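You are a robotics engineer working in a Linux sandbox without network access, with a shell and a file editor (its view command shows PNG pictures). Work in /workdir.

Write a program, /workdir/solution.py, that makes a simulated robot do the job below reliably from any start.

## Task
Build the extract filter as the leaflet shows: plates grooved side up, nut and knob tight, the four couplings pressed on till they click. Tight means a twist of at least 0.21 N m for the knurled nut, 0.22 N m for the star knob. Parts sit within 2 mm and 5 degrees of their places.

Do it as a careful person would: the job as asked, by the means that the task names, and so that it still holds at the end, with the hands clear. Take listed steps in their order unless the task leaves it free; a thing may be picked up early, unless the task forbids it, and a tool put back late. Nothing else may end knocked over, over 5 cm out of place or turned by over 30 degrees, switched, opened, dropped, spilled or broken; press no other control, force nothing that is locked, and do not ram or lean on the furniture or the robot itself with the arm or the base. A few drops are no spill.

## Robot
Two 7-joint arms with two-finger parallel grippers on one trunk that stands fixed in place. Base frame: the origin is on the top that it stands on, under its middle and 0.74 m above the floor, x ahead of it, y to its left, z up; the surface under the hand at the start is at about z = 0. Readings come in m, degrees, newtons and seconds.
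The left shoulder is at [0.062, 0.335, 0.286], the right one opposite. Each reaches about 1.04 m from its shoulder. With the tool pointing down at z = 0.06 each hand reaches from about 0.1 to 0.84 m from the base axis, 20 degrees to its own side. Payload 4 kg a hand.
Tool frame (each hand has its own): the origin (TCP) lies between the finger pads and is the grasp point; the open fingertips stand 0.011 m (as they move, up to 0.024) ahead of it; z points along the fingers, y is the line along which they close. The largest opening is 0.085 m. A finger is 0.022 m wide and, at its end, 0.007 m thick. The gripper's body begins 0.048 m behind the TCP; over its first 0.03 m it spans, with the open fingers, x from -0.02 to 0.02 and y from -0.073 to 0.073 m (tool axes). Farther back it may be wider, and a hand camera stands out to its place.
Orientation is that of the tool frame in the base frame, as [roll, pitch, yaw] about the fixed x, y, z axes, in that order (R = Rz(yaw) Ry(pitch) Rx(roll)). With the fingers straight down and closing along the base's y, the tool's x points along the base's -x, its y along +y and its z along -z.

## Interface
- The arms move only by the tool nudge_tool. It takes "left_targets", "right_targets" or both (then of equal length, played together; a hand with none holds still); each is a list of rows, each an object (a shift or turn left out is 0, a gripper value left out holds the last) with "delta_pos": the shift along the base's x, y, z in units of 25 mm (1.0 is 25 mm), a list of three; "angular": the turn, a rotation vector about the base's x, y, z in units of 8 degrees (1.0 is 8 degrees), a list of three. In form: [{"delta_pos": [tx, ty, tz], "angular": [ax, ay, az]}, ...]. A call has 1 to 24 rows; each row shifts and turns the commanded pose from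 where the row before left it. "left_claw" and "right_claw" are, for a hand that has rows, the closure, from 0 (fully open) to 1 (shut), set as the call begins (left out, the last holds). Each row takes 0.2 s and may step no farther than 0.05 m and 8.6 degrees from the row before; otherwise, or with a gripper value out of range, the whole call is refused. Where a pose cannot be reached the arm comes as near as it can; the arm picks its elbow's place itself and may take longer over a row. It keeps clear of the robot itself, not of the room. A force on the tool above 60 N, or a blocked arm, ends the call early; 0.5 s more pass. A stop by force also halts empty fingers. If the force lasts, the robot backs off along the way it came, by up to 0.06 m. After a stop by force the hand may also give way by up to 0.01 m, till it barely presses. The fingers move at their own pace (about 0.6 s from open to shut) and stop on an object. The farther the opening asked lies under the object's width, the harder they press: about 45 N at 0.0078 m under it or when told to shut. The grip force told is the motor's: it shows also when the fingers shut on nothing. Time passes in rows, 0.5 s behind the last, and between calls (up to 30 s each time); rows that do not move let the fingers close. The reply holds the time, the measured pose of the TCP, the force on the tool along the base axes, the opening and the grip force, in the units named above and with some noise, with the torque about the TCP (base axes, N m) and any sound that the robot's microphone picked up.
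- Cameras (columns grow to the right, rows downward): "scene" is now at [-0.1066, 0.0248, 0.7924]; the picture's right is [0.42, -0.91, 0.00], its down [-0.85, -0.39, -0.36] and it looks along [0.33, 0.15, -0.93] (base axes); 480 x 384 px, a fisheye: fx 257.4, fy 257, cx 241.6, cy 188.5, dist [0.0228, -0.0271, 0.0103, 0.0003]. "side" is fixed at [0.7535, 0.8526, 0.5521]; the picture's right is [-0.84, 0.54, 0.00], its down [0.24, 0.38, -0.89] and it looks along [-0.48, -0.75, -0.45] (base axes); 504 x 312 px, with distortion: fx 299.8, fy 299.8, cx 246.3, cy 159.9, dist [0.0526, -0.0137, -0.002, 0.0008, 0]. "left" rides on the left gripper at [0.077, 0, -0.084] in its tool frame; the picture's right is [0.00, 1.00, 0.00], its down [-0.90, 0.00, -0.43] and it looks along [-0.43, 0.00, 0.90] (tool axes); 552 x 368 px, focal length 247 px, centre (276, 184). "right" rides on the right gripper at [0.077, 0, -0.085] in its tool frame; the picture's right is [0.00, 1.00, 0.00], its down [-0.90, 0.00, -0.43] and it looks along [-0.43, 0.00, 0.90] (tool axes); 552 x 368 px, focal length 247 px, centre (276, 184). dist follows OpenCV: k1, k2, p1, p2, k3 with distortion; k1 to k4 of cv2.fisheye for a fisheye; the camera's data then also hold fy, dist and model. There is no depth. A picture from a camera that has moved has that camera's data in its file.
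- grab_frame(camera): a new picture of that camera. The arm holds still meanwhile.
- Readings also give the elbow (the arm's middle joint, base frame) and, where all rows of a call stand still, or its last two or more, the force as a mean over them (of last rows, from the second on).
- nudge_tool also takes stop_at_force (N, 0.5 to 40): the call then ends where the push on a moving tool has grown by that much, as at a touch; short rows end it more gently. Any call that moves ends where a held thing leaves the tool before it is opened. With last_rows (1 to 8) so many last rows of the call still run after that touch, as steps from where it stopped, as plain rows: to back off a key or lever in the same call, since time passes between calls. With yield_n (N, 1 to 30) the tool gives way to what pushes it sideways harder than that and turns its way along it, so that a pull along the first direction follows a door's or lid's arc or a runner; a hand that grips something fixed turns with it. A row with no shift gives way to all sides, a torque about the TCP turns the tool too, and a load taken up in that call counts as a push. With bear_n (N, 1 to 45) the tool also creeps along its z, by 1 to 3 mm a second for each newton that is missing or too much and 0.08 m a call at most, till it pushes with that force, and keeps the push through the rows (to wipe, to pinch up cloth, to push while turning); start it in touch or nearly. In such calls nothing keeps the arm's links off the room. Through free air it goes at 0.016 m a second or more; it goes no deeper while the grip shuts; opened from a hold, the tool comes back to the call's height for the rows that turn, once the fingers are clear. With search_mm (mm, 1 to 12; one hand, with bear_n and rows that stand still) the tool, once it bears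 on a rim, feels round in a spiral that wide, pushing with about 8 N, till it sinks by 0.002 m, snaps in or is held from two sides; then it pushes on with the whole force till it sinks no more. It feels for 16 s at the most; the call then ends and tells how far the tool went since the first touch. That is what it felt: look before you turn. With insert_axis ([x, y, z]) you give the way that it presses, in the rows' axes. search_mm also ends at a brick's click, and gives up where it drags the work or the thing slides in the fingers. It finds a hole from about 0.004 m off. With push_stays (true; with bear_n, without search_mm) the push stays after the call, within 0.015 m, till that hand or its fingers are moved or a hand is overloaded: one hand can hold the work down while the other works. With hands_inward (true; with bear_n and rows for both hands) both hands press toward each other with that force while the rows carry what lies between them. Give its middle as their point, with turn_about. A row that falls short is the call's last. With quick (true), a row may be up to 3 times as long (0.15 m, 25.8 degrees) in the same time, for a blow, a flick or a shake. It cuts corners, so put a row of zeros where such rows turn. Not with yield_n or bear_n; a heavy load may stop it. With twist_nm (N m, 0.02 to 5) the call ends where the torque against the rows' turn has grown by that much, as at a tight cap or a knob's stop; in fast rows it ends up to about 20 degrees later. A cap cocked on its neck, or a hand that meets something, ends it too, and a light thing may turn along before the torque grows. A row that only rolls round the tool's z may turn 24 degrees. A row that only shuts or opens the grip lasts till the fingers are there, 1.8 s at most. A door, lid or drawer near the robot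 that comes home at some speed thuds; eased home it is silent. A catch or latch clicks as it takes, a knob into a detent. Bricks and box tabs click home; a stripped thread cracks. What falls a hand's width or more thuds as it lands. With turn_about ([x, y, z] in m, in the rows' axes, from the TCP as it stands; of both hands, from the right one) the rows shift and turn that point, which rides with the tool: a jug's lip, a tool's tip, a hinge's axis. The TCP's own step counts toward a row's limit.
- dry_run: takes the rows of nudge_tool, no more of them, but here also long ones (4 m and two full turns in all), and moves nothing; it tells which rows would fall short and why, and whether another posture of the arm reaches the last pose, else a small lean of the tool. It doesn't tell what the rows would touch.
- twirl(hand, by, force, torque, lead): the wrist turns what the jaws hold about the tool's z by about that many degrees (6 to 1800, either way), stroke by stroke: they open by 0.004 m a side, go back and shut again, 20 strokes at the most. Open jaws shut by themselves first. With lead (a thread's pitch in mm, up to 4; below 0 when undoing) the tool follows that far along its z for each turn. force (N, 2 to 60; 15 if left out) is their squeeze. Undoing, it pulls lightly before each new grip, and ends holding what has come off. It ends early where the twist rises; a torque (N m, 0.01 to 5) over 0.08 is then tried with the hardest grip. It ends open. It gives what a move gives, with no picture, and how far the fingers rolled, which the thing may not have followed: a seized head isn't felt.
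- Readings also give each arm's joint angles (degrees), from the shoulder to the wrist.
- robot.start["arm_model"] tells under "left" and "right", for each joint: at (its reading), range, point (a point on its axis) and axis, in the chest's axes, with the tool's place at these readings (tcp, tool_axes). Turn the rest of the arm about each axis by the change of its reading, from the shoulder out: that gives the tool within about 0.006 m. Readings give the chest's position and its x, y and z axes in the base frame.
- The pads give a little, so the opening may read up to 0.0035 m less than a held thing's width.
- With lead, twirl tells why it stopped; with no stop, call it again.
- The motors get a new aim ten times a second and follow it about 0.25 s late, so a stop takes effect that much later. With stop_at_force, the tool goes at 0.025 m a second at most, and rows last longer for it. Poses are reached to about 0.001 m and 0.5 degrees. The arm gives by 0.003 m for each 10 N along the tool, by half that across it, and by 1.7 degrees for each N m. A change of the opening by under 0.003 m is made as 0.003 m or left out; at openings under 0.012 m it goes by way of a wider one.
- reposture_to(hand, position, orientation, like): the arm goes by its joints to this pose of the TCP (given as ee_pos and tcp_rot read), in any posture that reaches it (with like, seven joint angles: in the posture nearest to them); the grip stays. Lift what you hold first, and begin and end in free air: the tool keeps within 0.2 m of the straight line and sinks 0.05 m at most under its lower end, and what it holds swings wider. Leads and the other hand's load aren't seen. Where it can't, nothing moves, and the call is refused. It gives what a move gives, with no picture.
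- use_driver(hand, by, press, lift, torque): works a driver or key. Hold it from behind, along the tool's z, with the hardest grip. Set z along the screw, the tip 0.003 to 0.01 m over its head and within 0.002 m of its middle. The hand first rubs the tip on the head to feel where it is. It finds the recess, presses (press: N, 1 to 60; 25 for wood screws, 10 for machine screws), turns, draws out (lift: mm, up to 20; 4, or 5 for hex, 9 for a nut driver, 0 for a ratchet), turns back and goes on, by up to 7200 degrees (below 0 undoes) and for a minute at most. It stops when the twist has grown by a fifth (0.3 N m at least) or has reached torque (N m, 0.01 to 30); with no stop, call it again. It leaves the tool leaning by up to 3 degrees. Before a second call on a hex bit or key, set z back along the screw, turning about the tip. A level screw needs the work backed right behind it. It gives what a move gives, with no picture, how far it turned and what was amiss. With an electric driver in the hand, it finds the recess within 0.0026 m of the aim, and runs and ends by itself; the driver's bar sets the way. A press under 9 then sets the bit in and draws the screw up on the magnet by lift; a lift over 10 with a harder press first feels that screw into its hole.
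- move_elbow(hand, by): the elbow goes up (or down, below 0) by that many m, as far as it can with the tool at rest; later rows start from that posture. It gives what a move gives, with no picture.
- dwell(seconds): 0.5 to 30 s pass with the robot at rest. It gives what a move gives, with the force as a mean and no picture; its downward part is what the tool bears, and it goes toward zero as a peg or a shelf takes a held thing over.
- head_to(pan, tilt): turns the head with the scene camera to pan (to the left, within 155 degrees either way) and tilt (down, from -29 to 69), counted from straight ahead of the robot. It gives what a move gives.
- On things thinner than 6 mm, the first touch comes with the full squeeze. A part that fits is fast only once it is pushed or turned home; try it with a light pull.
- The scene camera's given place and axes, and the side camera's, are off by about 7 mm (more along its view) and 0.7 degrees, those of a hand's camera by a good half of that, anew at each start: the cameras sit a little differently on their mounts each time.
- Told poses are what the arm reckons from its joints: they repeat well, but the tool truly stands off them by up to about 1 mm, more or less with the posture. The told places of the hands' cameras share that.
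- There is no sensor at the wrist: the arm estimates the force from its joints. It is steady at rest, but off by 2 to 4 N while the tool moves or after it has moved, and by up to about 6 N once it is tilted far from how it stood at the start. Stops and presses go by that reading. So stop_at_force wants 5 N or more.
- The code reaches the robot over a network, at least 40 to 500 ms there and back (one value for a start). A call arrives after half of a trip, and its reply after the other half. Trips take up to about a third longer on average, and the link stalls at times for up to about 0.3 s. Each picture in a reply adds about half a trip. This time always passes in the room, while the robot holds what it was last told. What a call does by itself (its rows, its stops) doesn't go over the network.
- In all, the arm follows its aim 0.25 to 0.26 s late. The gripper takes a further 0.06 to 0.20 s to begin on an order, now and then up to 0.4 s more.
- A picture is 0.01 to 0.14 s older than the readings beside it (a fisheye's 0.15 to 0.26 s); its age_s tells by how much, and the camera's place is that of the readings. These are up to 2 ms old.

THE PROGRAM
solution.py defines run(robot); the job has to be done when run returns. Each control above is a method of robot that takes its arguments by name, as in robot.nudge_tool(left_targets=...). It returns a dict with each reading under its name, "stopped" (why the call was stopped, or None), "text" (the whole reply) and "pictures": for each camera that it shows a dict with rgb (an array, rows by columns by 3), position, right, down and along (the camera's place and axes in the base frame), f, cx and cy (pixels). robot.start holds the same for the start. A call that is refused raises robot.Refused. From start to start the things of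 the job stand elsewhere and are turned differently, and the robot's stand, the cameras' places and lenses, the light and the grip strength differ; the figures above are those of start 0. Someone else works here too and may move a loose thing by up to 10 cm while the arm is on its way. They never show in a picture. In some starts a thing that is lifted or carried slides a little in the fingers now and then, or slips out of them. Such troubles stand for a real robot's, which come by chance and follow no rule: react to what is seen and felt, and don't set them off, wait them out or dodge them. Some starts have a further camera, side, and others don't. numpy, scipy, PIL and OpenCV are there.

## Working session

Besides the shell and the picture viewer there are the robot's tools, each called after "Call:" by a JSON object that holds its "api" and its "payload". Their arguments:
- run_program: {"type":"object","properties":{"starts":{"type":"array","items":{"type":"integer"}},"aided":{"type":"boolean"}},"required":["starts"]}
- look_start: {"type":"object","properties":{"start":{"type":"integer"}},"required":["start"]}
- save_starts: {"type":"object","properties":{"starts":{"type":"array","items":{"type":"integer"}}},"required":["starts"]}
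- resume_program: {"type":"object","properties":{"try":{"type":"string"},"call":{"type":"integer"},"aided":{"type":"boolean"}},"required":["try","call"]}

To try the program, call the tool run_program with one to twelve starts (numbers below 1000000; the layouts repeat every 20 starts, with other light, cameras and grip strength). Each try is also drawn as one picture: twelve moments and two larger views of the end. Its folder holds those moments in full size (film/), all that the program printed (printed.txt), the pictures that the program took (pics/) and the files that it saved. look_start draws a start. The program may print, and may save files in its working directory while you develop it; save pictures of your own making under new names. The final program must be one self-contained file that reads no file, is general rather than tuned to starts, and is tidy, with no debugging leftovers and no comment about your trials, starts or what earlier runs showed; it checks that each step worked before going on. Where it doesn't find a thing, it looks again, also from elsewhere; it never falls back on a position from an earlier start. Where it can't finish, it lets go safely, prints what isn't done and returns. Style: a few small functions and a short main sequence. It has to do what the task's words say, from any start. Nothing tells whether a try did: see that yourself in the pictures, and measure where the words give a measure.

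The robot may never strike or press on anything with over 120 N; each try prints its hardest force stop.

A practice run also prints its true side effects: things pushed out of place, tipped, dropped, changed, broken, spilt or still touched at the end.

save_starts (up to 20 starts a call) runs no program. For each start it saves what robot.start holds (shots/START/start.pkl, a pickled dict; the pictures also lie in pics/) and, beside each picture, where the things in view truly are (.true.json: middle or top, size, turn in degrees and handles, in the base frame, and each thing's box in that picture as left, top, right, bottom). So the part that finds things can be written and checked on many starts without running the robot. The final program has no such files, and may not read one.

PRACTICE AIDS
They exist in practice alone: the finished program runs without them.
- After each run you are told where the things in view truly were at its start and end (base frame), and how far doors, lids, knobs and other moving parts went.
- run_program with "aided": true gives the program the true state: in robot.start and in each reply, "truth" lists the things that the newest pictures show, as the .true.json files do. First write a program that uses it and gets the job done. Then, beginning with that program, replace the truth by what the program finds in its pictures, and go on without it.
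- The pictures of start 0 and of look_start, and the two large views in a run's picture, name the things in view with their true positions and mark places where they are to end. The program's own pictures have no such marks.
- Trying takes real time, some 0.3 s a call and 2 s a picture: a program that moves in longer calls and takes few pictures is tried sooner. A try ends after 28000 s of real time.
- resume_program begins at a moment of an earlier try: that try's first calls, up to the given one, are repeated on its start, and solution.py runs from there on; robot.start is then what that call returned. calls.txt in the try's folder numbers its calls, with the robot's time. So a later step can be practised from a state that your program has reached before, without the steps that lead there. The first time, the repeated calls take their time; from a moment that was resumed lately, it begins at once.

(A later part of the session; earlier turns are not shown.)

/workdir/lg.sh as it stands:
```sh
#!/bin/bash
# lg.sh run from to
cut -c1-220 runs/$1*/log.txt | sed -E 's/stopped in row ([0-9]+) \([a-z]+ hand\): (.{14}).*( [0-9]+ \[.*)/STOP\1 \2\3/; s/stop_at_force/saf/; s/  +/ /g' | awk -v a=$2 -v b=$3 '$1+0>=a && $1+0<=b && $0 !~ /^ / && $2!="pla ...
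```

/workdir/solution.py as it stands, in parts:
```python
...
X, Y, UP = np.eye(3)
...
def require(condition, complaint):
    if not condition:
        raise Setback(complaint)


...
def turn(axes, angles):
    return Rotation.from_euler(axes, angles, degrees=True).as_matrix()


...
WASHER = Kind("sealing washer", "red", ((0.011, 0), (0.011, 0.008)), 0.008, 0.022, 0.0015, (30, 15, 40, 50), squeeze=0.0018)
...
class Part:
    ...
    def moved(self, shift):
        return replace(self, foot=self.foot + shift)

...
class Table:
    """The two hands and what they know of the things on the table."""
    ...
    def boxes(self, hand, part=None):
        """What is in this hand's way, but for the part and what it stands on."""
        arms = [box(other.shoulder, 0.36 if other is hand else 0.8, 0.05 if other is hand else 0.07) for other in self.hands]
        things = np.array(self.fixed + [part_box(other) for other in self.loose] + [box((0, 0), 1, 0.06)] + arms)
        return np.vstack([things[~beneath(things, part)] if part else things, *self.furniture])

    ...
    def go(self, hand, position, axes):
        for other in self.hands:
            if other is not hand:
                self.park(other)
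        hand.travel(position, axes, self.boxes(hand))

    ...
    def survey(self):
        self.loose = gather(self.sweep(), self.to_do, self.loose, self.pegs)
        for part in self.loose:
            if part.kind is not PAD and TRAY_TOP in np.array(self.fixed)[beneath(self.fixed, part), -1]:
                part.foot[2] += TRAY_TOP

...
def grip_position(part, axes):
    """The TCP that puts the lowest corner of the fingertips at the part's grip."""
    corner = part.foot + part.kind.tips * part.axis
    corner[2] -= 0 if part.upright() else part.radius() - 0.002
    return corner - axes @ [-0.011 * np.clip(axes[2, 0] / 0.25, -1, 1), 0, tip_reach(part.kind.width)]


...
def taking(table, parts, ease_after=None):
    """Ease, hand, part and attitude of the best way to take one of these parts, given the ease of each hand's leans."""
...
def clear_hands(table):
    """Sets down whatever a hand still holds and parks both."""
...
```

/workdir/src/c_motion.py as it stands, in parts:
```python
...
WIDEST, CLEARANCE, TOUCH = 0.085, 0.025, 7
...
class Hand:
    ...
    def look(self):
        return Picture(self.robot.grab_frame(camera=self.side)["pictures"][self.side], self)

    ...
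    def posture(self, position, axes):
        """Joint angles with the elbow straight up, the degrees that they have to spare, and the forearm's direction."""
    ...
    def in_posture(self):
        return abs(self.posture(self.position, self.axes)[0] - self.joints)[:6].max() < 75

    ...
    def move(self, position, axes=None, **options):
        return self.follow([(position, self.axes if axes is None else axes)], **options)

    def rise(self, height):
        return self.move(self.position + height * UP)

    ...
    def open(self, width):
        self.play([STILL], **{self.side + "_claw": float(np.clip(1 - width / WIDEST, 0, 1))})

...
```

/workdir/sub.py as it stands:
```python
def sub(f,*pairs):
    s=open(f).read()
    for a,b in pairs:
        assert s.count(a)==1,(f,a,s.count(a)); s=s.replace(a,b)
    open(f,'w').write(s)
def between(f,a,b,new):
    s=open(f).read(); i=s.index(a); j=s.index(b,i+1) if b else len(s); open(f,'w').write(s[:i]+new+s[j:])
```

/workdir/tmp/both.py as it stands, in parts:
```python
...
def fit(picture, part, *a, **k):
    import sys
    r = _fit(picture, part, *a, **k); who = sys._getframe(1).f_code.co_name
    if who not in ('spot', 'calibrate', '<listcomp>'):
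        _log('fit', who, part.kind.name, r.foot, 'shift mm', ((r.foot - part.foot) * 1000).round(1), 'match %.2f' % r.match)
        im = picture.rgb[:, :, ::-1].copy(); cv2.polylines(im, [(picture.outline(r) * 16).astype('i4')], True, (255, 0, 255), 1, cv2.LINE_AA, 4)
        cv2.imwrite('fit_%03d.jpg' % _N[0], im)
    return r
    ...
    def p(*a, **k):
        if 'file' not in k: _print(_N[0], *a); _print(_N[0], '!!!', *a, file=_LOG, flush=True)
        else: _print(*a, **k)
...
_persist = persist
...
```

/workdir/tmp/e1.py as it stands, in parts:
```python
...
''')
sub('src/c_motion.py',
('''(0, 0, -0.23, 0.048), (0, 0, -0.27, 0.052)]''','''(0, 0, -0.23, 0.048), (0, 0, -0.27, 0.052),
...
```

Call:
{"api": "run_program", "payload": {"starts": [23,34,28,36]}}

```text
start 23: the program ran to its end; ended at 637 s after 471 calls; force stops 0; side effects: none; picture: runs/026_start23/film.png
truly, at the start (base frame, m): outlet plate middle [0.121, 0.217, 0.005], turned -8.0 degrees; filter pad middle [0.202, 0.556, 0.019], turned -93.0 degrees; inlet plate middle [0.118, 0.078, 0.005], turned -163.0 degrees; filter pad middle [0.196, 0.468, 0.019], turned -93.0 degrees; outlet plate middle [0.19, -0.318, 0.005], turned 42.0 degrees; filter pad middle [0.191, 0.38, 0.019], turned -93.0 degrees; inlet plate middle [0.009, -0.094, 0.005], turned -82.0 degrees; filter pad middle [0.279, 0.507, 0.019], turned -93.0 degrees; outlet plate middle [0.376, -0.004, 0.005], turned 70.0 degrees; filter pad middle [0.273, 0.419, 0.019], turned -93.0 degrees; pressure disc middle [0.273, -0.216, 0.005], turned -128.0 degrees; filter bell middle [0.333, -0.313, 0.068], turned 92.0 degrees; sealing washer middle [0.301, -0.059, 0.004], turned 64.0 degrees; knurled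 nut middle [0.343, 0.118, 0.007], turned 2.0 degrees; star knob middle [0.227, -0.084, 0.013], turned 34.0 degrees; inlet tail middle [0.016, 0.447, 0.011], turned -51.0 degrees
truly, at the end (base frame, m): outlet plate middle [0.121, 0.217, 0.005], turned -8.0 degrees; filter pad middle [0.202, 0.556, 0.019], turned -93.0 degrees; inlet plate middle [0.118, 0.078, 0.005], turned -163.0 degrees; filter pad middle [0.196, 0.468, 0.019], turned -93.0 degrees; outlet plate middle [0.19, -0.318, 0.005], turned 42.0 degrees; filter pad middle [0.191, 0.38, 0.019], turned -93.0 degrees; inlet plate middle [0.009, -0.094, 0.005], turned -82.0 degrees; filter pad middle [0.279, 0.507, 0.019], turned -93.0 degrees; outlet plate middle [0.376, -0.004, 0.005], turned 70.0 degrees; filter pad middle [0.273, 0.419, 0.019], turned -93.0 degrees; pressure disc middle [0.273, -0.216, 0.005], turned -128.0 degrees; filter bell middle [0.333, -0.313, 0.068], turned 92.0 degrees; sealing washer middle [0.319, -0.072, 0.004], turned 66.0 degrees; knurled nut middle [0.343, 0.118, 0.007], turned 2.0 degrees; star knob middle [0.227, -0.084, 0.013], turned 34.0 degrees; inlet tail middle [0.016, 0.447, 0.011], turned -51.0 degrees
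10 Setback: the left arm found no way to its place

start 34: the program ran to its end; ended at 618 s after 465 calls; force stops 1, the hardest at 94 N; side effects: none; picture: runs/026_start34/film.png
truly, at the start (base frame, m): outlet plate middle [0.331, -0.047, 0.005], turned 150.0 degrees; filter pad middle [0.167, 0.371, 0.019], turned -87.0 degrees; inlet plate middle [0.188, -0.468, 0.005], turned -152.0 degrees; filter pad middle [0.171, 0.283, 0.019], turned -87.0 degrees; outlet plate middle [0.066, -0.205, 0.005], turned 159.0 degrees; filter pad middle [0.176, 0.195, 0.019], turned -87.0 degrees; inlet plate middle [0.352, -0.324, 0.005], turned -19.0 degrees; filter pad middle [0.249, 0.331, 0.019], turned -87.0 degrees; outlet plate middle [0.26, -0.328, 0.005], turned -121.0 degrees; filter pad middle [0.254, 0.243, 0.019], turned -87.0 degrees; pressure disc middle [0.302, -0.432, 0.005], turned -97.0 degrees; filter bell middle [0.246, -0.227, 0.068], turned 79.0 degrees; knurled nut middle [0.236, -0.564, 0.007], turned 0.0 degrees; star knob middle [0.351, -0.519, 0.013], turned -83.0 degrees; inlet tail middle [0.171, -0.093, 0.011], turned -132.0 degrees; pressure gauge middle [0.464, 0.343, 0.021], turned 135.0 degrees
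truly, at the end (base frame, m): outlet plate middle [0.331, -0.047, 0.005], turned 150.0 degrees; filter pad middle [0.167, 0.371, 0.019], turned -87.0 degrees; inlet plate middle [0.188, -0.468, 0.005], turned -152.0 degrees; filter pad middle [0.171, 0.283, 0.019], turned -87.0 degrees; outlet plate middle [0.066, -0.205, 0.005], turned 159.0 degrees; filter pad middle [0.176, 0.195, 0.019], turned -87.0 degrees; inlet plate middle [0.352, -0.324, 0.005], turned -19.0 degrees; filter pad middle [0.249, 0.331, 0.019], turned -87.0 degrees; outlet plate middle [0.26, -0.328, 0.005], turned -121.0 degrees; filter pad middle [0.254, 0.243, 0.019], turned -87.0 degrees; pressure disc middle [0.302, -0.432, 0.005], turned -97.0 degrees; filter bell middle [0.261, -0.232, 0.068], turned 76.0 degrees; sealing washer middle [0.192, -0.224, 0.004], turned 161.0 degrees; knurled nut middle [0.236, -0.564, 0.007], turned 0.0 degrees; star knob middle [0.351, -0.519, 0.013], turned -83.0 degrees; inlet tail middle [0.171, -0.093, 0.011], turned -132.0 degrees

start 28: the program ran to its end; ended at 560 s after 445 calls; force stops 0; side effects: none; picture: runs/026_start28/film.png
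truly, at the start (base frame, m): outlet plate middle [0.454, -0.5, 0.005], turned -71.0 degrees; filter pad middle [0.221, 0.439, 0.019], turned -88.0 degrees; inlet plate middle [0.163, -0.265, 0.005], turned -151.0 degrees; filter pad middle [0.224, 0.351, 0.019], turned -88.0 degrees; outlet plate middle [0.2, -0.007, 0.005], turned 89.0 degrees; filter pad middle [0.227, 0.263, 0.019], turned -88.0 degrees; inlet plate middle [0.346, -0.482, 0.005], turned -59.0 degrees; filter pad middle [0.302, 0.398, 0.019], turned -88.0 degrees; outlet plate middle [0.357, -0.281, 0.005], turned -46.0 degrees; filter pad middle [0.306, 0.31, 0.019], turned -88.0 degrees; pressure disc middle [0.5, -0.372, 0.005], turned 119.0 degrees; filter bell middle [0.406, 0.015, 0.068], turned -179.0 degrees; sealing washer middle [0.318, -0.369, 0.004], turned 175.0 degrees; knurled nut middle [0.242, -0.306, 0.007], turned -173.0 degrees; star knob middle [0.234, -0.409, 0.013], turned 136.0 degrees; inlet tail middle [0.158, 0.07, 0.011], turned -152.0 degrees
truly, at the end (base frame, m): outlet plate middle [0.454, -0.5, 0.005], turned -71.0 degrees; filter pad middle [0.221, 0.439, 0.019], turned -88.0 degrees; inlet plate middle [0.163, -0.265, 0.005], turned -151.0 degrees; filter pad middle [0.224, 0.351, 0.019], turned -88.0 degrees; outlet plate middle [0.2, -0.007, 0.005], turned 89.0 degrees; filter pad middle [0.227, 0.263, 0.019], turned -88.0 degrees; inlet plate middle [0.346, -0.482, 0.005], turned -59.0 degrees; filter pad middle [0.302, 0.398, 0.019], turned -88.0 degrees; outlet plate middle [0.357, -0.281, 0.005], turned -46.0 degrees; filter pad middle [0.306, 0.31, 0.019], turned -88.0 degrees; pressure disc middle [0.5, -0.372, 0.005], turned 119.0 degrees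; filter bell middle [0.406, 0.015, 0.068], turned -179.0 degrees; sealing washer middle [0.311, -0.356, 0.004], turned -178.0 degrees; knurled nut middle [0.242, -0.306, 0.007], turned -173.0 degrees; star knob middle [0.234, -0.409, 0.013], turned 136.0 degrees; inlet tail middle [0.158, 0.07, 0.011], turned -152.0 degrees

start 36: the program ran to its end; ended at 145 s after 65 calls; force stops 0; side effects: none; picture: runs/026_start36/film.png
truly, at the start (base frame, m): outlet plate middle [0.112, 0.127, 0.005], turned 3.0 degrees; filter pad middle [0.222, 0.544, 0.019], turned -103.0 degrees; inlet plate middle [0.263, -0.213, 0.005], turned -23.0 degrees; filter pad middle [0.203, 0.458, 0.019], turned -103.0 degrees; outlet plate middle [0.611, -0.2, 0.005], turned -82.0 degrees; filter pad middle [0.184, 0.372, 0.019], turned -103.0 degrees; inlet plate middle [0.42, -0.395, 0.005], turned 143.0 degrees; filter pad middle [0.291, 0.483, 0.019], turned -103.0 degrees; outlet plate middle [0.503, -0.169, 0.005], turned 84.0 degrees; filter pad middle [0.271, 0.398, 0.019], turned -103.0 degrees; pressure disc middle [0.405, -0.277, 0.005], turned 178.0 degrees; filter bell middle [0.406, 0.082, 0.068], turned -12.0 degrees; sealing washer middle [0.256, -0.375, 0.004], turned 90.0 degrees; knurled nut middle [0.212, -0.066, 0.007], turned -72.0 degrees; star knob middle [0.37, -0.162, 0.013], turned 36.0 degrees; inlet tail middle [0.218, 0.179, 0.011], turned -14.0 degrees
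truly, at the end (base frame, m): outlet plate middle [0.112, 0.127, 0.005], turned 3.0 degrees; filter pad middle [0.222, 0.544, 0.019], turned -103.0 degrees; inlet plate middle [0.263, -0.213, 0.005], turned -23.0 degrees; filter pad middle [0.203, 0.458, 0.019], turned -103.0 degrees; outlet plate middle [0.611, -0.2, 0.005], turned -82.0 degrees; filter pad middle [0.184, 0.372, 0.019], turned -103.0 degrees; inlet plate middle [0.42, -0.395, 0.005], turned 143.0 degrees; filter pad middle [0.291, 0.483, 0.019], turned -103.0 degrees; outlet plate middle [0.503, -0.169, 0.005], turned 84.0 degrees; filter pad middle [0.271, 0.398, 0.019], turned -103.0 degrees; pressure disc middle [0.405, -0.277, 0.005], turned 178.0 degrees; filter bell middle [0.406, 0.082, 0.068], turned -12.0 degrees; sealing washer middle [0.229, -0.419, 0.004], turned 95.0 degrees; knurled nut middle [0.212, -0.066, 0.007], turned -72.0 degrees; star knob middle [0.37, -0.162, 0.013], turned 36.0 degrees; inlet tail middle [0.218, 0.179, 0.011], turned -14.0 degrees
```

```bash
cd /workdir; for s in 23 34 28 36; do f=$(find runs/026_start$s -name washer.txt); echo == $s; cat $f | awk '{printf "%s|", $0} NR%2==0{print ""}' | sed 's/0\.0//g; s/side/s/g'; echo; done; grep -n "force\b\|stop" $(find runs/026_start34 -name log.txt) | grep -iv "stop_at" | head; cat sh.sh
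```

```text
== 23
30 12 0 0 ez -0.4 s -0.1 dt 1.1 21.3/4 21.3/5 |30 18 0 0 ez 0.4 s -0.1 dt 1.3 21.3/4 21.3/4 |
30 12 1 0 ez 0.5 s - dt 2.4 21.3/4 21.3/4 |30 12 0 -012 ez -0.7 s -0.3 dt 1.1 21.3/5 21.3/6 |
30 12 0 012 ez 0.8 s -0.5 dt 1.1 21.3/5 21.3/4 |30 12 0 0 ez 0.3 s  dt 1.1 21.3/6 21.3/5 |
30 18 0 0 ez 0.1 s 0.3 dt 1.4 21.3/5 21.3/5 |30 12 1 0 ez -0.3 s 0.1 dt 2.2 21.3/5 21.3/4 |
30 12 0 -012 ez -0.4 s -0.4 dt 1.1 21.3/5 21.3/5 |30 12 0 012 ez -0.1 s 0.1 dt 1.1 21.3/5 21.3/5 |
30 12 0 0 ez -0.1 s -0.3 dt 1.8 21.6/2 21.3/3 STOP|30 18 0 0 ez  s -0.3 dt 1.3 21.3/4 21.3/4 |
30 12 1 0 ez 0.2 s -0.2 dt 2.2 21.3/4 21.3/4 |30 12 0 -012 ez  s -0.1 dt 1.9 21.3/3 21.3/4 STOP|
30 12 0 012 ez -0.5 s 0.6 dt 1.1 20.8/4 20.8/4 |0 12 0 0 ez 0.6 s 0.1 dt 1.1 20.8/1 20.8/1 |
0 18 0 0 ez 0.1 s -0.1 dt 1.3 20.3/3 20.3/3 |0 12 1 0 ez 0.2 s 0.3 dt 2.2 20.8/1 20.8/2 |
0 12 0 -012 ez 0.3 s -0.7 dt 1.1 20.8/1 20.8/1 |0 12 0 012 ez -0.1 s - dt 1.1 20.3/2 20.3/3 |
0 12 0 0 ez -0.1 s 0.1 dt 1.4 20.8/1 20.8/2 |0 18 0 0 ez -0.3 s - dt 1.1 20.3/3 20.3/3 |
0 12 1 0 ez -0.5 s -0.1 dt 2.2 20.8/2 20.8/2 |0 12 0 -012 ez 0.1 s 0.7 dt 1.3 20.8/1 20.8/1 |
0 12 0 012 ez -0.9 s - dt 1.0 20.3/3 20.3/3 |0 12 0 0 ez -0.4 s 0.2 dt 1.1 20.8/2 20.8/2 |
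0 18 0 0 ez 0.1 s -0.3 dt 1.3 20.3/3 20.3/3 |0 12 1 0 ez -0.3 s -0.1 dt 2.2 20.8/2 20.8/1 |
0 12 0 -012 ez -0.4 s -0.8 dt 1.1 20.8/1 20.8/2 |0 12 0 012 ez -0.7 s 0.2 dt 1.1 20.3/3 20.3/2 |
15 12 0 0 ez -0.2 s 0.5 dt 1.1 21.3/3 21.3/2 |15 18 0 0 ez -0.8 s -0.6 dt 1.1 21.3/4 21.3/5 |
15 12 1 0 ez -0.6 s -0.4 dt 2.1 21.3/4 21.3/4 |15 12 0 -012 ez  s -0.4 dt 1.1 21.3/2 21.3/2 |
15 12 0 012 ez -0.3 s  dt 1.1 21.3/4 21.3/3 |15 12 0 0 ez 0.6 s -0.2 dt 1.1 21.3/1 21.3/1 |
15 18 0 0 ez -0.4 s -0.3 dt 1.1 20.8/3 20.8/3 |15 12 1 0 ez 0.3 s -0.2 dt 2.2 20.8/2 20.8/2 |
15 12 0 -012 ez -0.5 s 0.3 dt 1.1 20.8/4 20.8/3 |15 12 0 012 ez 0.2 s -0.6 dt 1.1 20.8/1 20.8/2 |
15 12 0 0 ez -0.1 s -0.1 dt 1.0 20.8/0 20.8/1 |15 18 0 0 ez 0.4 s - dt 1.3 20.3/3 20.3/2 |
15 12 1 0 ez -0.1 s -0.1 dt 2.2 20.8/1 20.8/1 |15 12 0 -012 ez 0.2 s 0.3 dt 1.1 20.8/1 20.8/2 |
15 12 0 012 ez  s 0.6 dt 1.3 20.3/2 20.3/3 |
== 34
30 12 0 0 ez 0.1 s -0.5 dt 1.1 21.3/2 21.3/2 |30 18 0 0 ez -0.1 s -1.0 dt 1.1 20.9/4 20.9/3 |
30 12 1 0 ez 0.2 s 0.3 dt 2.1 20.9/2 20.9/1 |30 12 0 -012 ez -0.9 s  dt 1.0 20.9/4 20.9/3 |
30 12 0 012 ez 0.1 s -0.1 dt 1.1 20.9/2 20.9/1 |30 12 0 0 ez -0.1 s 0.1 dt 1.0 20.9/0 20.9/1 |
30 18 0 0 ez 0.6 s -0.1 dt 1.3 20.5/4 20.5/3 |30 12 1 0 ez -0.1 s -0.4 dt 2.3 20.9/1 20.9/2 |
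30 12 0 -012 ez 0.1 s 0.2 dt 1.2 20.9/1 20.9/1 |30 12 0 012 ez 0.1 s 0.1 dt 1.0 20.5/3 20.5/3 |
30 12 0 0 ez 0.3 s -0.1 dt 1.2 20.9/1 20.9/2 |30 18 0 0 ez 0.6 s 0.1 dt 1.0 20.9/1 20.9/1 |
30 12 1 0 ez 0.2 s -0.4 dt 2.1 20.5/3 20.5/3 |30 12 0 -012 ez 0.3 s -0.1 dt 1.0 20.9/1 20.9/2 |
30 12 0 012 ez 0.2 s 0.3 dt 1.1 20.9/1 20.9/1 |0 12 0 0 ez - s -0.1 dt 1.8 21.3/5 21.3/5 STOP|
0 18 0 0 ez 0.5 s - dt 1.1 21.3/5 21.3/5 |0 12 1 0 ez -0.1 s 0.1 dt 2.0 21.3/5 21.3/6 |
0 12 0 -012 ez -0.2 s 0.2 dt 1.0 21.3/6 21.3/6 |0 12 0 012 ez 0.2 s 0.4 dt 1.1 21.3/5 21.3/5 |
0 12 0 0 ez - s 0.4 dt 1.0 21.3/3 21.3/3 |0 18 0 0 ez -0.1 s 0.6 dt 1.0 21.3/5 21.3/4 |
0 12 1 0 ez -0.2 s 0.6 dt 2.1 21.3/5 21.3/6 |0 12 0 -012 ez 0.3 s 0.4 dt 1.0 21.3/5 21.3/5 |
0 12 0 012 ez -0.4 s -0.5 dt 1.1 21.3/2 21.3/2 |0 12 0 0 ez - s 0.2 dt 1.2 20.9/4 20.9/4 |
0 18 0 0 ez 0.5 s 1.0 dt 1.0 21.3/2 21.3/1 |0 12 1 0 ez -0.4 s -0.7 dt 2.1 20.9/4 20.9/4 |
0 12 0 -012 ez -0.1 s 0.2 dt 1.0 20.9/2 20.9/2 |0 12 0 012 ez -0.7 s -0.1 dt 1.0 20.9/2 20.9/3 |
15 12 0 0 ez -0.3 s 0.5 dt 1.1 18.6/48 19.8/0 |15 18 0 0 ez -0.4 s -0.4 dt 1.0 21.3/6 21.3/7 |
15 12 1 0 ez -0.1 s 0.5 dt 2.3 21.3/5 21.3/6 |15 12 0 -012 ez -0.3 s 0.2 dt 1.1 21.3/6 21.3/5 |
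15 12 0 012 ez -0.6 s -0.8 dt 1.1 21.3/5 21.3/5 |15 12 0 0 ez  s 0.1 dt 1.2 21.3/6 21.3/7 |
15 18 0 0 ez -0.2 s -0.1 dt 1.1 21.3/6 21.3/6 |15 12 1 0 ez -0.8 s -0.2 dt 2.3 21.3/6 21.3/7 |
15 12 0 -012 ez -0.4 s 0.3 dt 1.1 21.3/6 21.3/7 |15 12 0 012 ez -0.9 s -0.1 dt 1.0 21.3/5 21.3/5 |
15 12 0 0 ez -1.0 s 0.8 dt 1.0 21.3/5 21.3/5 |15 18 0 0 ez 0.2 s 0.4 dt 1.2 21.3/2 21.3/2 |
15 12 1 0 ez 0.3 s -0.1 dt 2.1 21.3/4 21.3/4 |15 12 0 -012 ez -0.3 s 0.4 dt 1.0 20.9/4 20.9/4 |
15 12 0 012 ez  s  dt 1.0 21.3/2 21.3/2 |
== 28
30 12 0 0 ez -0.5 s -0.5 dt 1.0 20.9/3 20.9/3 |30 18 0 0 ez -0.5 s -0.5 dt 1.2 20.9/1 20.9/1 |
30 12 1 0 ez  s -0.3 dt 2.1 20.9/0 20.9/0 |30 12 0 -012 ez -0.1 s 0.2 dt 1.1 20.5/3 20.5/3 |
30 12 0 012 ez -0.2 s -0.1 dt 1.1 20.9/2 20.9/2 |30 12 0 0 ez -0.2 s -0.4 dt 1.1 20.9/1 20.9/1 |
30 18 0 0 ez 0.5 s -0.2 dt 1.0 20.5/3 20.5/3 |30 12 1 0 ez -0.1 s -0.2 dt 2.0 20.9/1 20.9/1 |
30 12 0 -012 ez -0.3 s -0.4 dt 1.0 20.9/0 20.9/1 |30 12 0 012 ez  s 0.2 dt 1.1 20.5/3 20.5/3 |
30 12 0 0 ez -0.5 s 0.2 dt 1.1 20.9/2 20.9/2 |30 18 0 0 ez -0.7 s -0.5 dt 1.2 20.9/1 20.9/1 |
30 12 1 0 ez  s  dt 2.1 20.5/3 20.5/3 |30 12 0 -012 ez -0.2 s 0.4 dt 1.1 20.9/2 20.9/1 |
30 12 0 012 ez -0.3 s -0.9 dt 1.0 20.9/1 20.9/0 |0 12 0 0 ez -0.3 s 0.7 dt 1.4 21.3/3 21.3/3 |
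0 18 0 0 ez -0.7 s 0.2 dt 1.2 21.3/4 21.3/4 |0 12 1 0 ez -0.2 s -0.5 dt 2.1 20.9/5 20.9/4 |
0 12 0 -012 ez -1.1 s 0.7 dt 1.0 21.3/2 21.3/2 |0 12 0 012 ez -0.4 s 0.1 dt 1.3 20.9/4 20.9/4 |
0 12 0 0 ez -0.4 s 0.4 dt 1.1 21.3/1 21.3/2 |0 18 0 0 ez 0.5 s 0.6 dt 1.2 20.9/4 20.9/4 |
0 12 1 0 ez -1.1 s -0.3 dt 2.0 20.9/1 20.9/2 |0 12 0 -012 ez 0.3 s 0.3 dt 1.1 20.5/3 20.5/4 |
0 12 0 012 ez 0.1 s 0.3 dt 1.1 20.9/2 20.9/1 |0 12 0 0 ez -0.6 s -0.4 dt 1.0 20.9/1 20.9/1 |
0 18 0 0 ez -0.2 s 0.9 dt 1.3 20.5/3 20.5/3 |0 12 1 0 ez -0.4 s 0.3 dt 2.2 20.9/2 20.9/2 |
0 12 0 -012 ez -0.2 s - dt 1.1 20.9/0 20.9/0 |0 12 0 012 ez 0.4 s 0.4 dt 1.0 20.5/3 20.5/3 |
15 12 0 0 ez -0.6 s 0.5 dt 1.2 20.9/2 20.9/2 |15 18 0 0 ez 0.8 s 0.4 dt 1.1 21.3/1 21.3/1 |
15 12 1 0 ez  s - dt 2.1 20.9/3 20.9/3 |15 12 0 -012 ez -0.1 s 0.6 dt 1.3 20.9/1 20.9/1 |
15 12 0 012 ez 0.3 s 0.4 dt 1.3 20.9/0 20.9/1 |15 12 0 0 ez -0.4 s -0.7 dt 1.0 20.5/3 20.5/3 |
15 18 0 0 ez -0.3 s 0.1 dt 1.2 20.9/2 20.9/2 |15 12 1 0 ez 0.6 s -0.6 dt 2.3 20.9/1 20.9/1 |
15 12 0 -012 ez -0.5 s 0.3 dt 1.0 20.5/4 20.5/3 |15 12 0 012 ez -0.5 s 0.5 dt 1.1 20.9/2 20.9/1 |
15 12 0 0 ez 0.4 s 0.9 dt 1.0 20.9/1 20.9/1 |15 18 0 0 ez -0.3 s 0.5 dt 1.0 20.5/3 20.5/3 |
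15 12 1 0 ez  s 0.1 dt 2.0 20.9/1 20.9/2 |15 12 0 -012 ez -0.1 s 0.6 dt 1.1 20.9/1 20.9/1 |
15 12 0 012 ez 0.3 s 0.4 dt 1.1 20.5/3 20.5/2 |
== 36
LOST|
131:77 play r 185.6 [ 0.1712 -0.2241  0.095 ] yaw -260 tilt 29 F [-1.3, 3.3, 0.8] op 0.0403 0.1  stopped in row 1 (right hand): the force on the tool passed   1 []
274:217 play l 356.2 [ 0.175  -0.2246  0.0256] yaw -140 tilt 0 F [-1.5, 0.2, 0.1] op 0.0213 5.0  stopped in row 1 (left hand): the held thing left the tool;   1 ['left_claw']
406:347 play l 494.2 [ 0.1833 -0.2328  0.0433] yaw -230 tilt 15 F [-0.5, 1.2, -0.6] op 0.0198 0.1  stopped in row 1 (left hand): the held thing left the tool;   1 []
#!/bin/bash
# sh.sh run start from to
./lg.sh $1_start$2 $3 $4 | grep -v ' taking ' | sed -E "s/ play / /; s/yaw (-?[0-9]+) tilt (-?[0-9]+)/\1\/\2/; s/\['[a-z]+_claw'\]/claw/; s/'bear_n', 'search_mm', 'insert_axis'/feel/; s/ \[\]$//" | cut -c1-${W:-150}; echo
```

```bash
cd /workdir; W=190 ./sh.sh 026 34 70 78; W=220 ./sh.sh 026 23 0 14
```

```text
70 r 166.8 [ 0.3365 -0.4932 0.3714] -108/8 F [0.9, 1.0, 0.7] op 0.0403 0.0 14
71 r 170.2 [ 0.2657 -0.3522 0.2885] -161/-16 F [-0.5, 0.8, 2.2] op 0.0403 0.0 14
72 r 173.8 [ 0.1938 -0.278 0.1885] -215/3 F [0.9, 0.7, 0.9] op 0.0403 0.1 14
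73 r 177.2 [ 0.1755 -0.2345 0.184 ] -253/28 F [0.5, 0.8, 2.3] op 0.0403 0.0 14
74 r 179.9 [ 0.1722 -0.2248 0.1805] -259/29 F [0.1, 0.3, -0.1] op 0.0403 0.1 10
75 r 183.8 [ 0.1722 -0.2256 0.0981] -259/30 F [-0.5, 1.5, 0.6] op 0.0403 0.2 2 ['saf']
75 travel [ 68.4 25.2 -4.1 137.8 21.4 46.2 -171.3] [ 72. 25. -0. 138. 19. 46. -169.]
76 r 184.6 [ 0.1722 -0.2254 0.0983] -259/29 F [-0.4, 1.5, 0.6] op 0.0403 0.1 1 claw
77 r 185.6 [ 0.1712 -0.2241 0.095 ] -260/29 F [-1.3, 3.3, 0.8] op 0.0403 0.1 STOP1 the force on t 1
78 r 186.7 [ 0.1713 -0.2241 0.095 ] -260/29 F [-1.8, 2.1, 1.3] op 0.0346 0.0 1 claw

1 r 3.6 [ 0.2724 -0.3801 0.4035] -61/8 F [1.4, 0.1, -0.8] op 0.0853 0.1 14
2 r 5.9 [ 0.3399 -0.5595 0.4005] -90/12 F [0.6, 1.1, -1.5] op 0.0853 0.0 8
2 travel [ -9.6 15.6 51.3 77.3 -18.2 103.1 148.3] [-46. 13. -0. 76. -8. 100. 136.]
3 l 9.5 [0.3438 0.3184 0.4071] 40/0 F [-1.5, -0.3, -1.6] op 0.0853 0.1 14
4 l 13.1 [0.3601 0.5187 0.3802] 89/11 F [0.2, 0.2, -1.7] op 0.0853 0.1 14
5 l 14.0 [0.3601 0.5191 0.3797] 89/12 F [-0.4, -1.1, -2.5] op 0.0853 0.0 1
5 travel [ 11.8 19.4 74.7 84. -24.7 101.2 151.2] [-40. 11. 0. 82. -9. 95. 130.]
7 l 17.8 [0.3844 0.3505 0.3789] -269/13 F [1.0, 0.0, 0.0] op 0.0853 0.0 14
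8 l 19.3 [0.3807 0.3207 0.3804] 89/12 F [1.5, -1.5, -1.7] op 0.0853 0.1 4
9 l 20.2 [0.3807 0.3206 0.3805] 89/12 F [1.5, -1.7, -1.8] op 0.0853 0.0 1
10 !!! Setback: the left arm found no way to its place
11 l 25.6 [0.3801 0.3203 0.4094] 89/12 F [0.7, -0.5, -2.6] op 0.0853 0.0 1
13 l 32.6 [0.3394 0.5593 0.3999] -269/11 F [0.6, -0.2, -0.5] op 0.0853 0.0 1
13 reposture l 32.6 [0.3394 0.5593 0.3999] -269/11 F [0.6, -0.2, -0.5] op 0.0853 0.0 [-46.3 12.4 0.1 76.5 -8.1 99.6 135.6]
13 travel [-46.3 12.4 0.1 76.5 -8.1 99.6 135.6] [-46. 13. 0. 76. -8. 100. 136.]
14 l 33.5 [0.3395 0.5595 0.4001] -269/11 F [0.6, -0.3, -0.3] op 0.0853 0.1 1 claw
```

```bash
cd /workdir; grep -n -A22 "def travel" src_022/c_motion.py | head -50; cat runs/026_start23/calls.txt | sed -n 9,13p | cut -c1-400
```

```text
172:    def travel(self, position, axes, boxes):
173-        """Rises, swings over the boxes to this pose and comes down to it, feeling its way where the room is tight."""
174-        goal = self.posture(position, axes)[0]
175-        shares = np.linspace(0, 1, int(abs(goal - self.joints).max() / 6) + 3)[:, None]
176-        arc, attitudes = map(np.array, zip(*map(self.forward, self.joints + shares * (goal - self.joints))))
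177-        arc += (1 - shares) * (self.position - arc[0]) + shares * (position - arc[-1])
178-        arc[:, 2] = np.linspace(self.position[2], position[2], len(arc))
179-        height = self.clear_height(arc, attitudes, boxes)
180-        arc[:, 2], attitudes[-1] = np.maximum(arc[:, 2], height), axes
181-        if height > self.position[2] + 0.003:
182-            self.move(arc[0])
183-        arrived = self.follow(list(zip(arc[1:], attitudes[1:]))) or self.move(arc[-1], axes)
184-        if not arrived or abs(self.posture(arc[-1], axes)[0] - self.joints).max() > 60:
185-            self.reposture(at_height(position, max(0.3, position[2], height + 0.05)), axes)
186-        free = self.clear_height(position[None], [axes], boxes)
187-        arrived = self.position[2] < free + 0.005 or self.move(at_height(position, free), axes)
188-        if free > position[2] or not arrived:
189-            arrived = self.move(position, axes, stop_at_force=2 * TOUCH)
190-        require(arrived, f"the {self.side} hand did not reach its place")
191-
192-    def reposture(self, position, axes):
193-        """Goes to this pose by the joints, well above the table, and takes the planned posture there."""
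194-        self.move(at_height(self.position, max(0.33, self.position[2])))
9 20.2 s nudge_tool
10 24.6 s reposture_to
11 25.6 s nudge_tool
12 31.7 s reposture_to
13 32.6 s nudge_tool
```

```bash
cd /workdir; python3 - <<'E'
from sub import *
sub('src/c_motion.py',('''        return abs(self.posture(self.position, self.axes)[0] - self.joints)[:6].max() < 75''','''        """Whether the elbow and the wrist are bent about as planned."""
        return abs(self.posture(self.position, self.axes)[0] - self.joints)[3:6].max() < 60'''))
E
cat > dev/washer.py <<'E'


def _main(robot):
    table = Table(robot)
    _persist(table, Table.get_bearings)
    out = open('washer.txt', 'w'); rng = np.random.default_rng(int(abs(table.rod[0]) * 1e5)); n = 0
    conds = {'A': (.034, .0202), 'B': (.040, .0202), 'C': (.034, .025, .0202), 'D': (.034, .024, .0207), 'E': (.029, .0202)}
    for again in range(8):
      try:
        if again:
            for h in table.hands: h.load = None
            clear_hands(table); table.survey()
        part = [p for p in table.loose if p.kind is WASHER][0]
        ease, hand, _, axes0 = taking(table, [replace(part, kind=replace(WASHER, tilts=(30,)))], lambda h, l: 20)
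        print('ease', ease, file=out, flush=True)
        if ease < 3: return
        ok = [a for a in (turn('Z', y) @ axes0 for y in range(-40, 41, 5)) if hand.ease(grip_position(part, a), a, .04, table.boxes(hand, part)) > 3]
        hand.open(0.04); table.go(hand, grip_position(part, axes0) + 0.07 * UP, axes0); home = part.foot.copy()
        while n < 125:
            c = 'ABCDE'[n % 5]; n += 1; seq = conds[c]; axes = ok[rng.integers(len(ok))]
            hand.open(0.045); hand.move(hand.position + .02 * UP, stop_at_force=TOUCH); hand.move(grip_position(part, axes) + 0.035 * UP, axes); hand.open(seq[0])
            seen = fit(hand.look(), part, 0.008)
            require(seen.match > .45, 'LOST')
            part = seen; p = grip_position(part, axes)
            hand.move(p, axes, stop_at_force=TOUCH)
            for w in seq[1:]: hand.open(w)
            s = '%.1f %.0f' % (hand.opening * 1000, hand.reply[hand.side + '_finger_force']); st = hand.reply['stopped']
            back = np.clip(home - part.foot, -.003, .003)
            hand.move(p + back + .02 * UP); s += ' %.1f %.0f' % (hand.opening * 1000, hand.reply[hand.side + '_finger_force']); st2 = hand.reply['stopped']
            hand.move(p + back + .001 * UP, stop_at_force=TOUCH); part = part.moved(back)
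            print(c, s, 'STOP' if st else '-', 'STOP' if st2 else '-', _N[0], file=out, flush=True)
        hand.open(0.04); hand.rise(.08); return
      except (Setback, IndexError) as e:
        print('SETBACK', e, file=out, flush=True)
_run = _main
E
cat dev/log.py dev/washer.py > tmp/both.py; ./build.sh tmp/both.py; python3 -m pyflakes solution.py
```

```text
1145 solution.py
python3.13: No module named pyflakes
```

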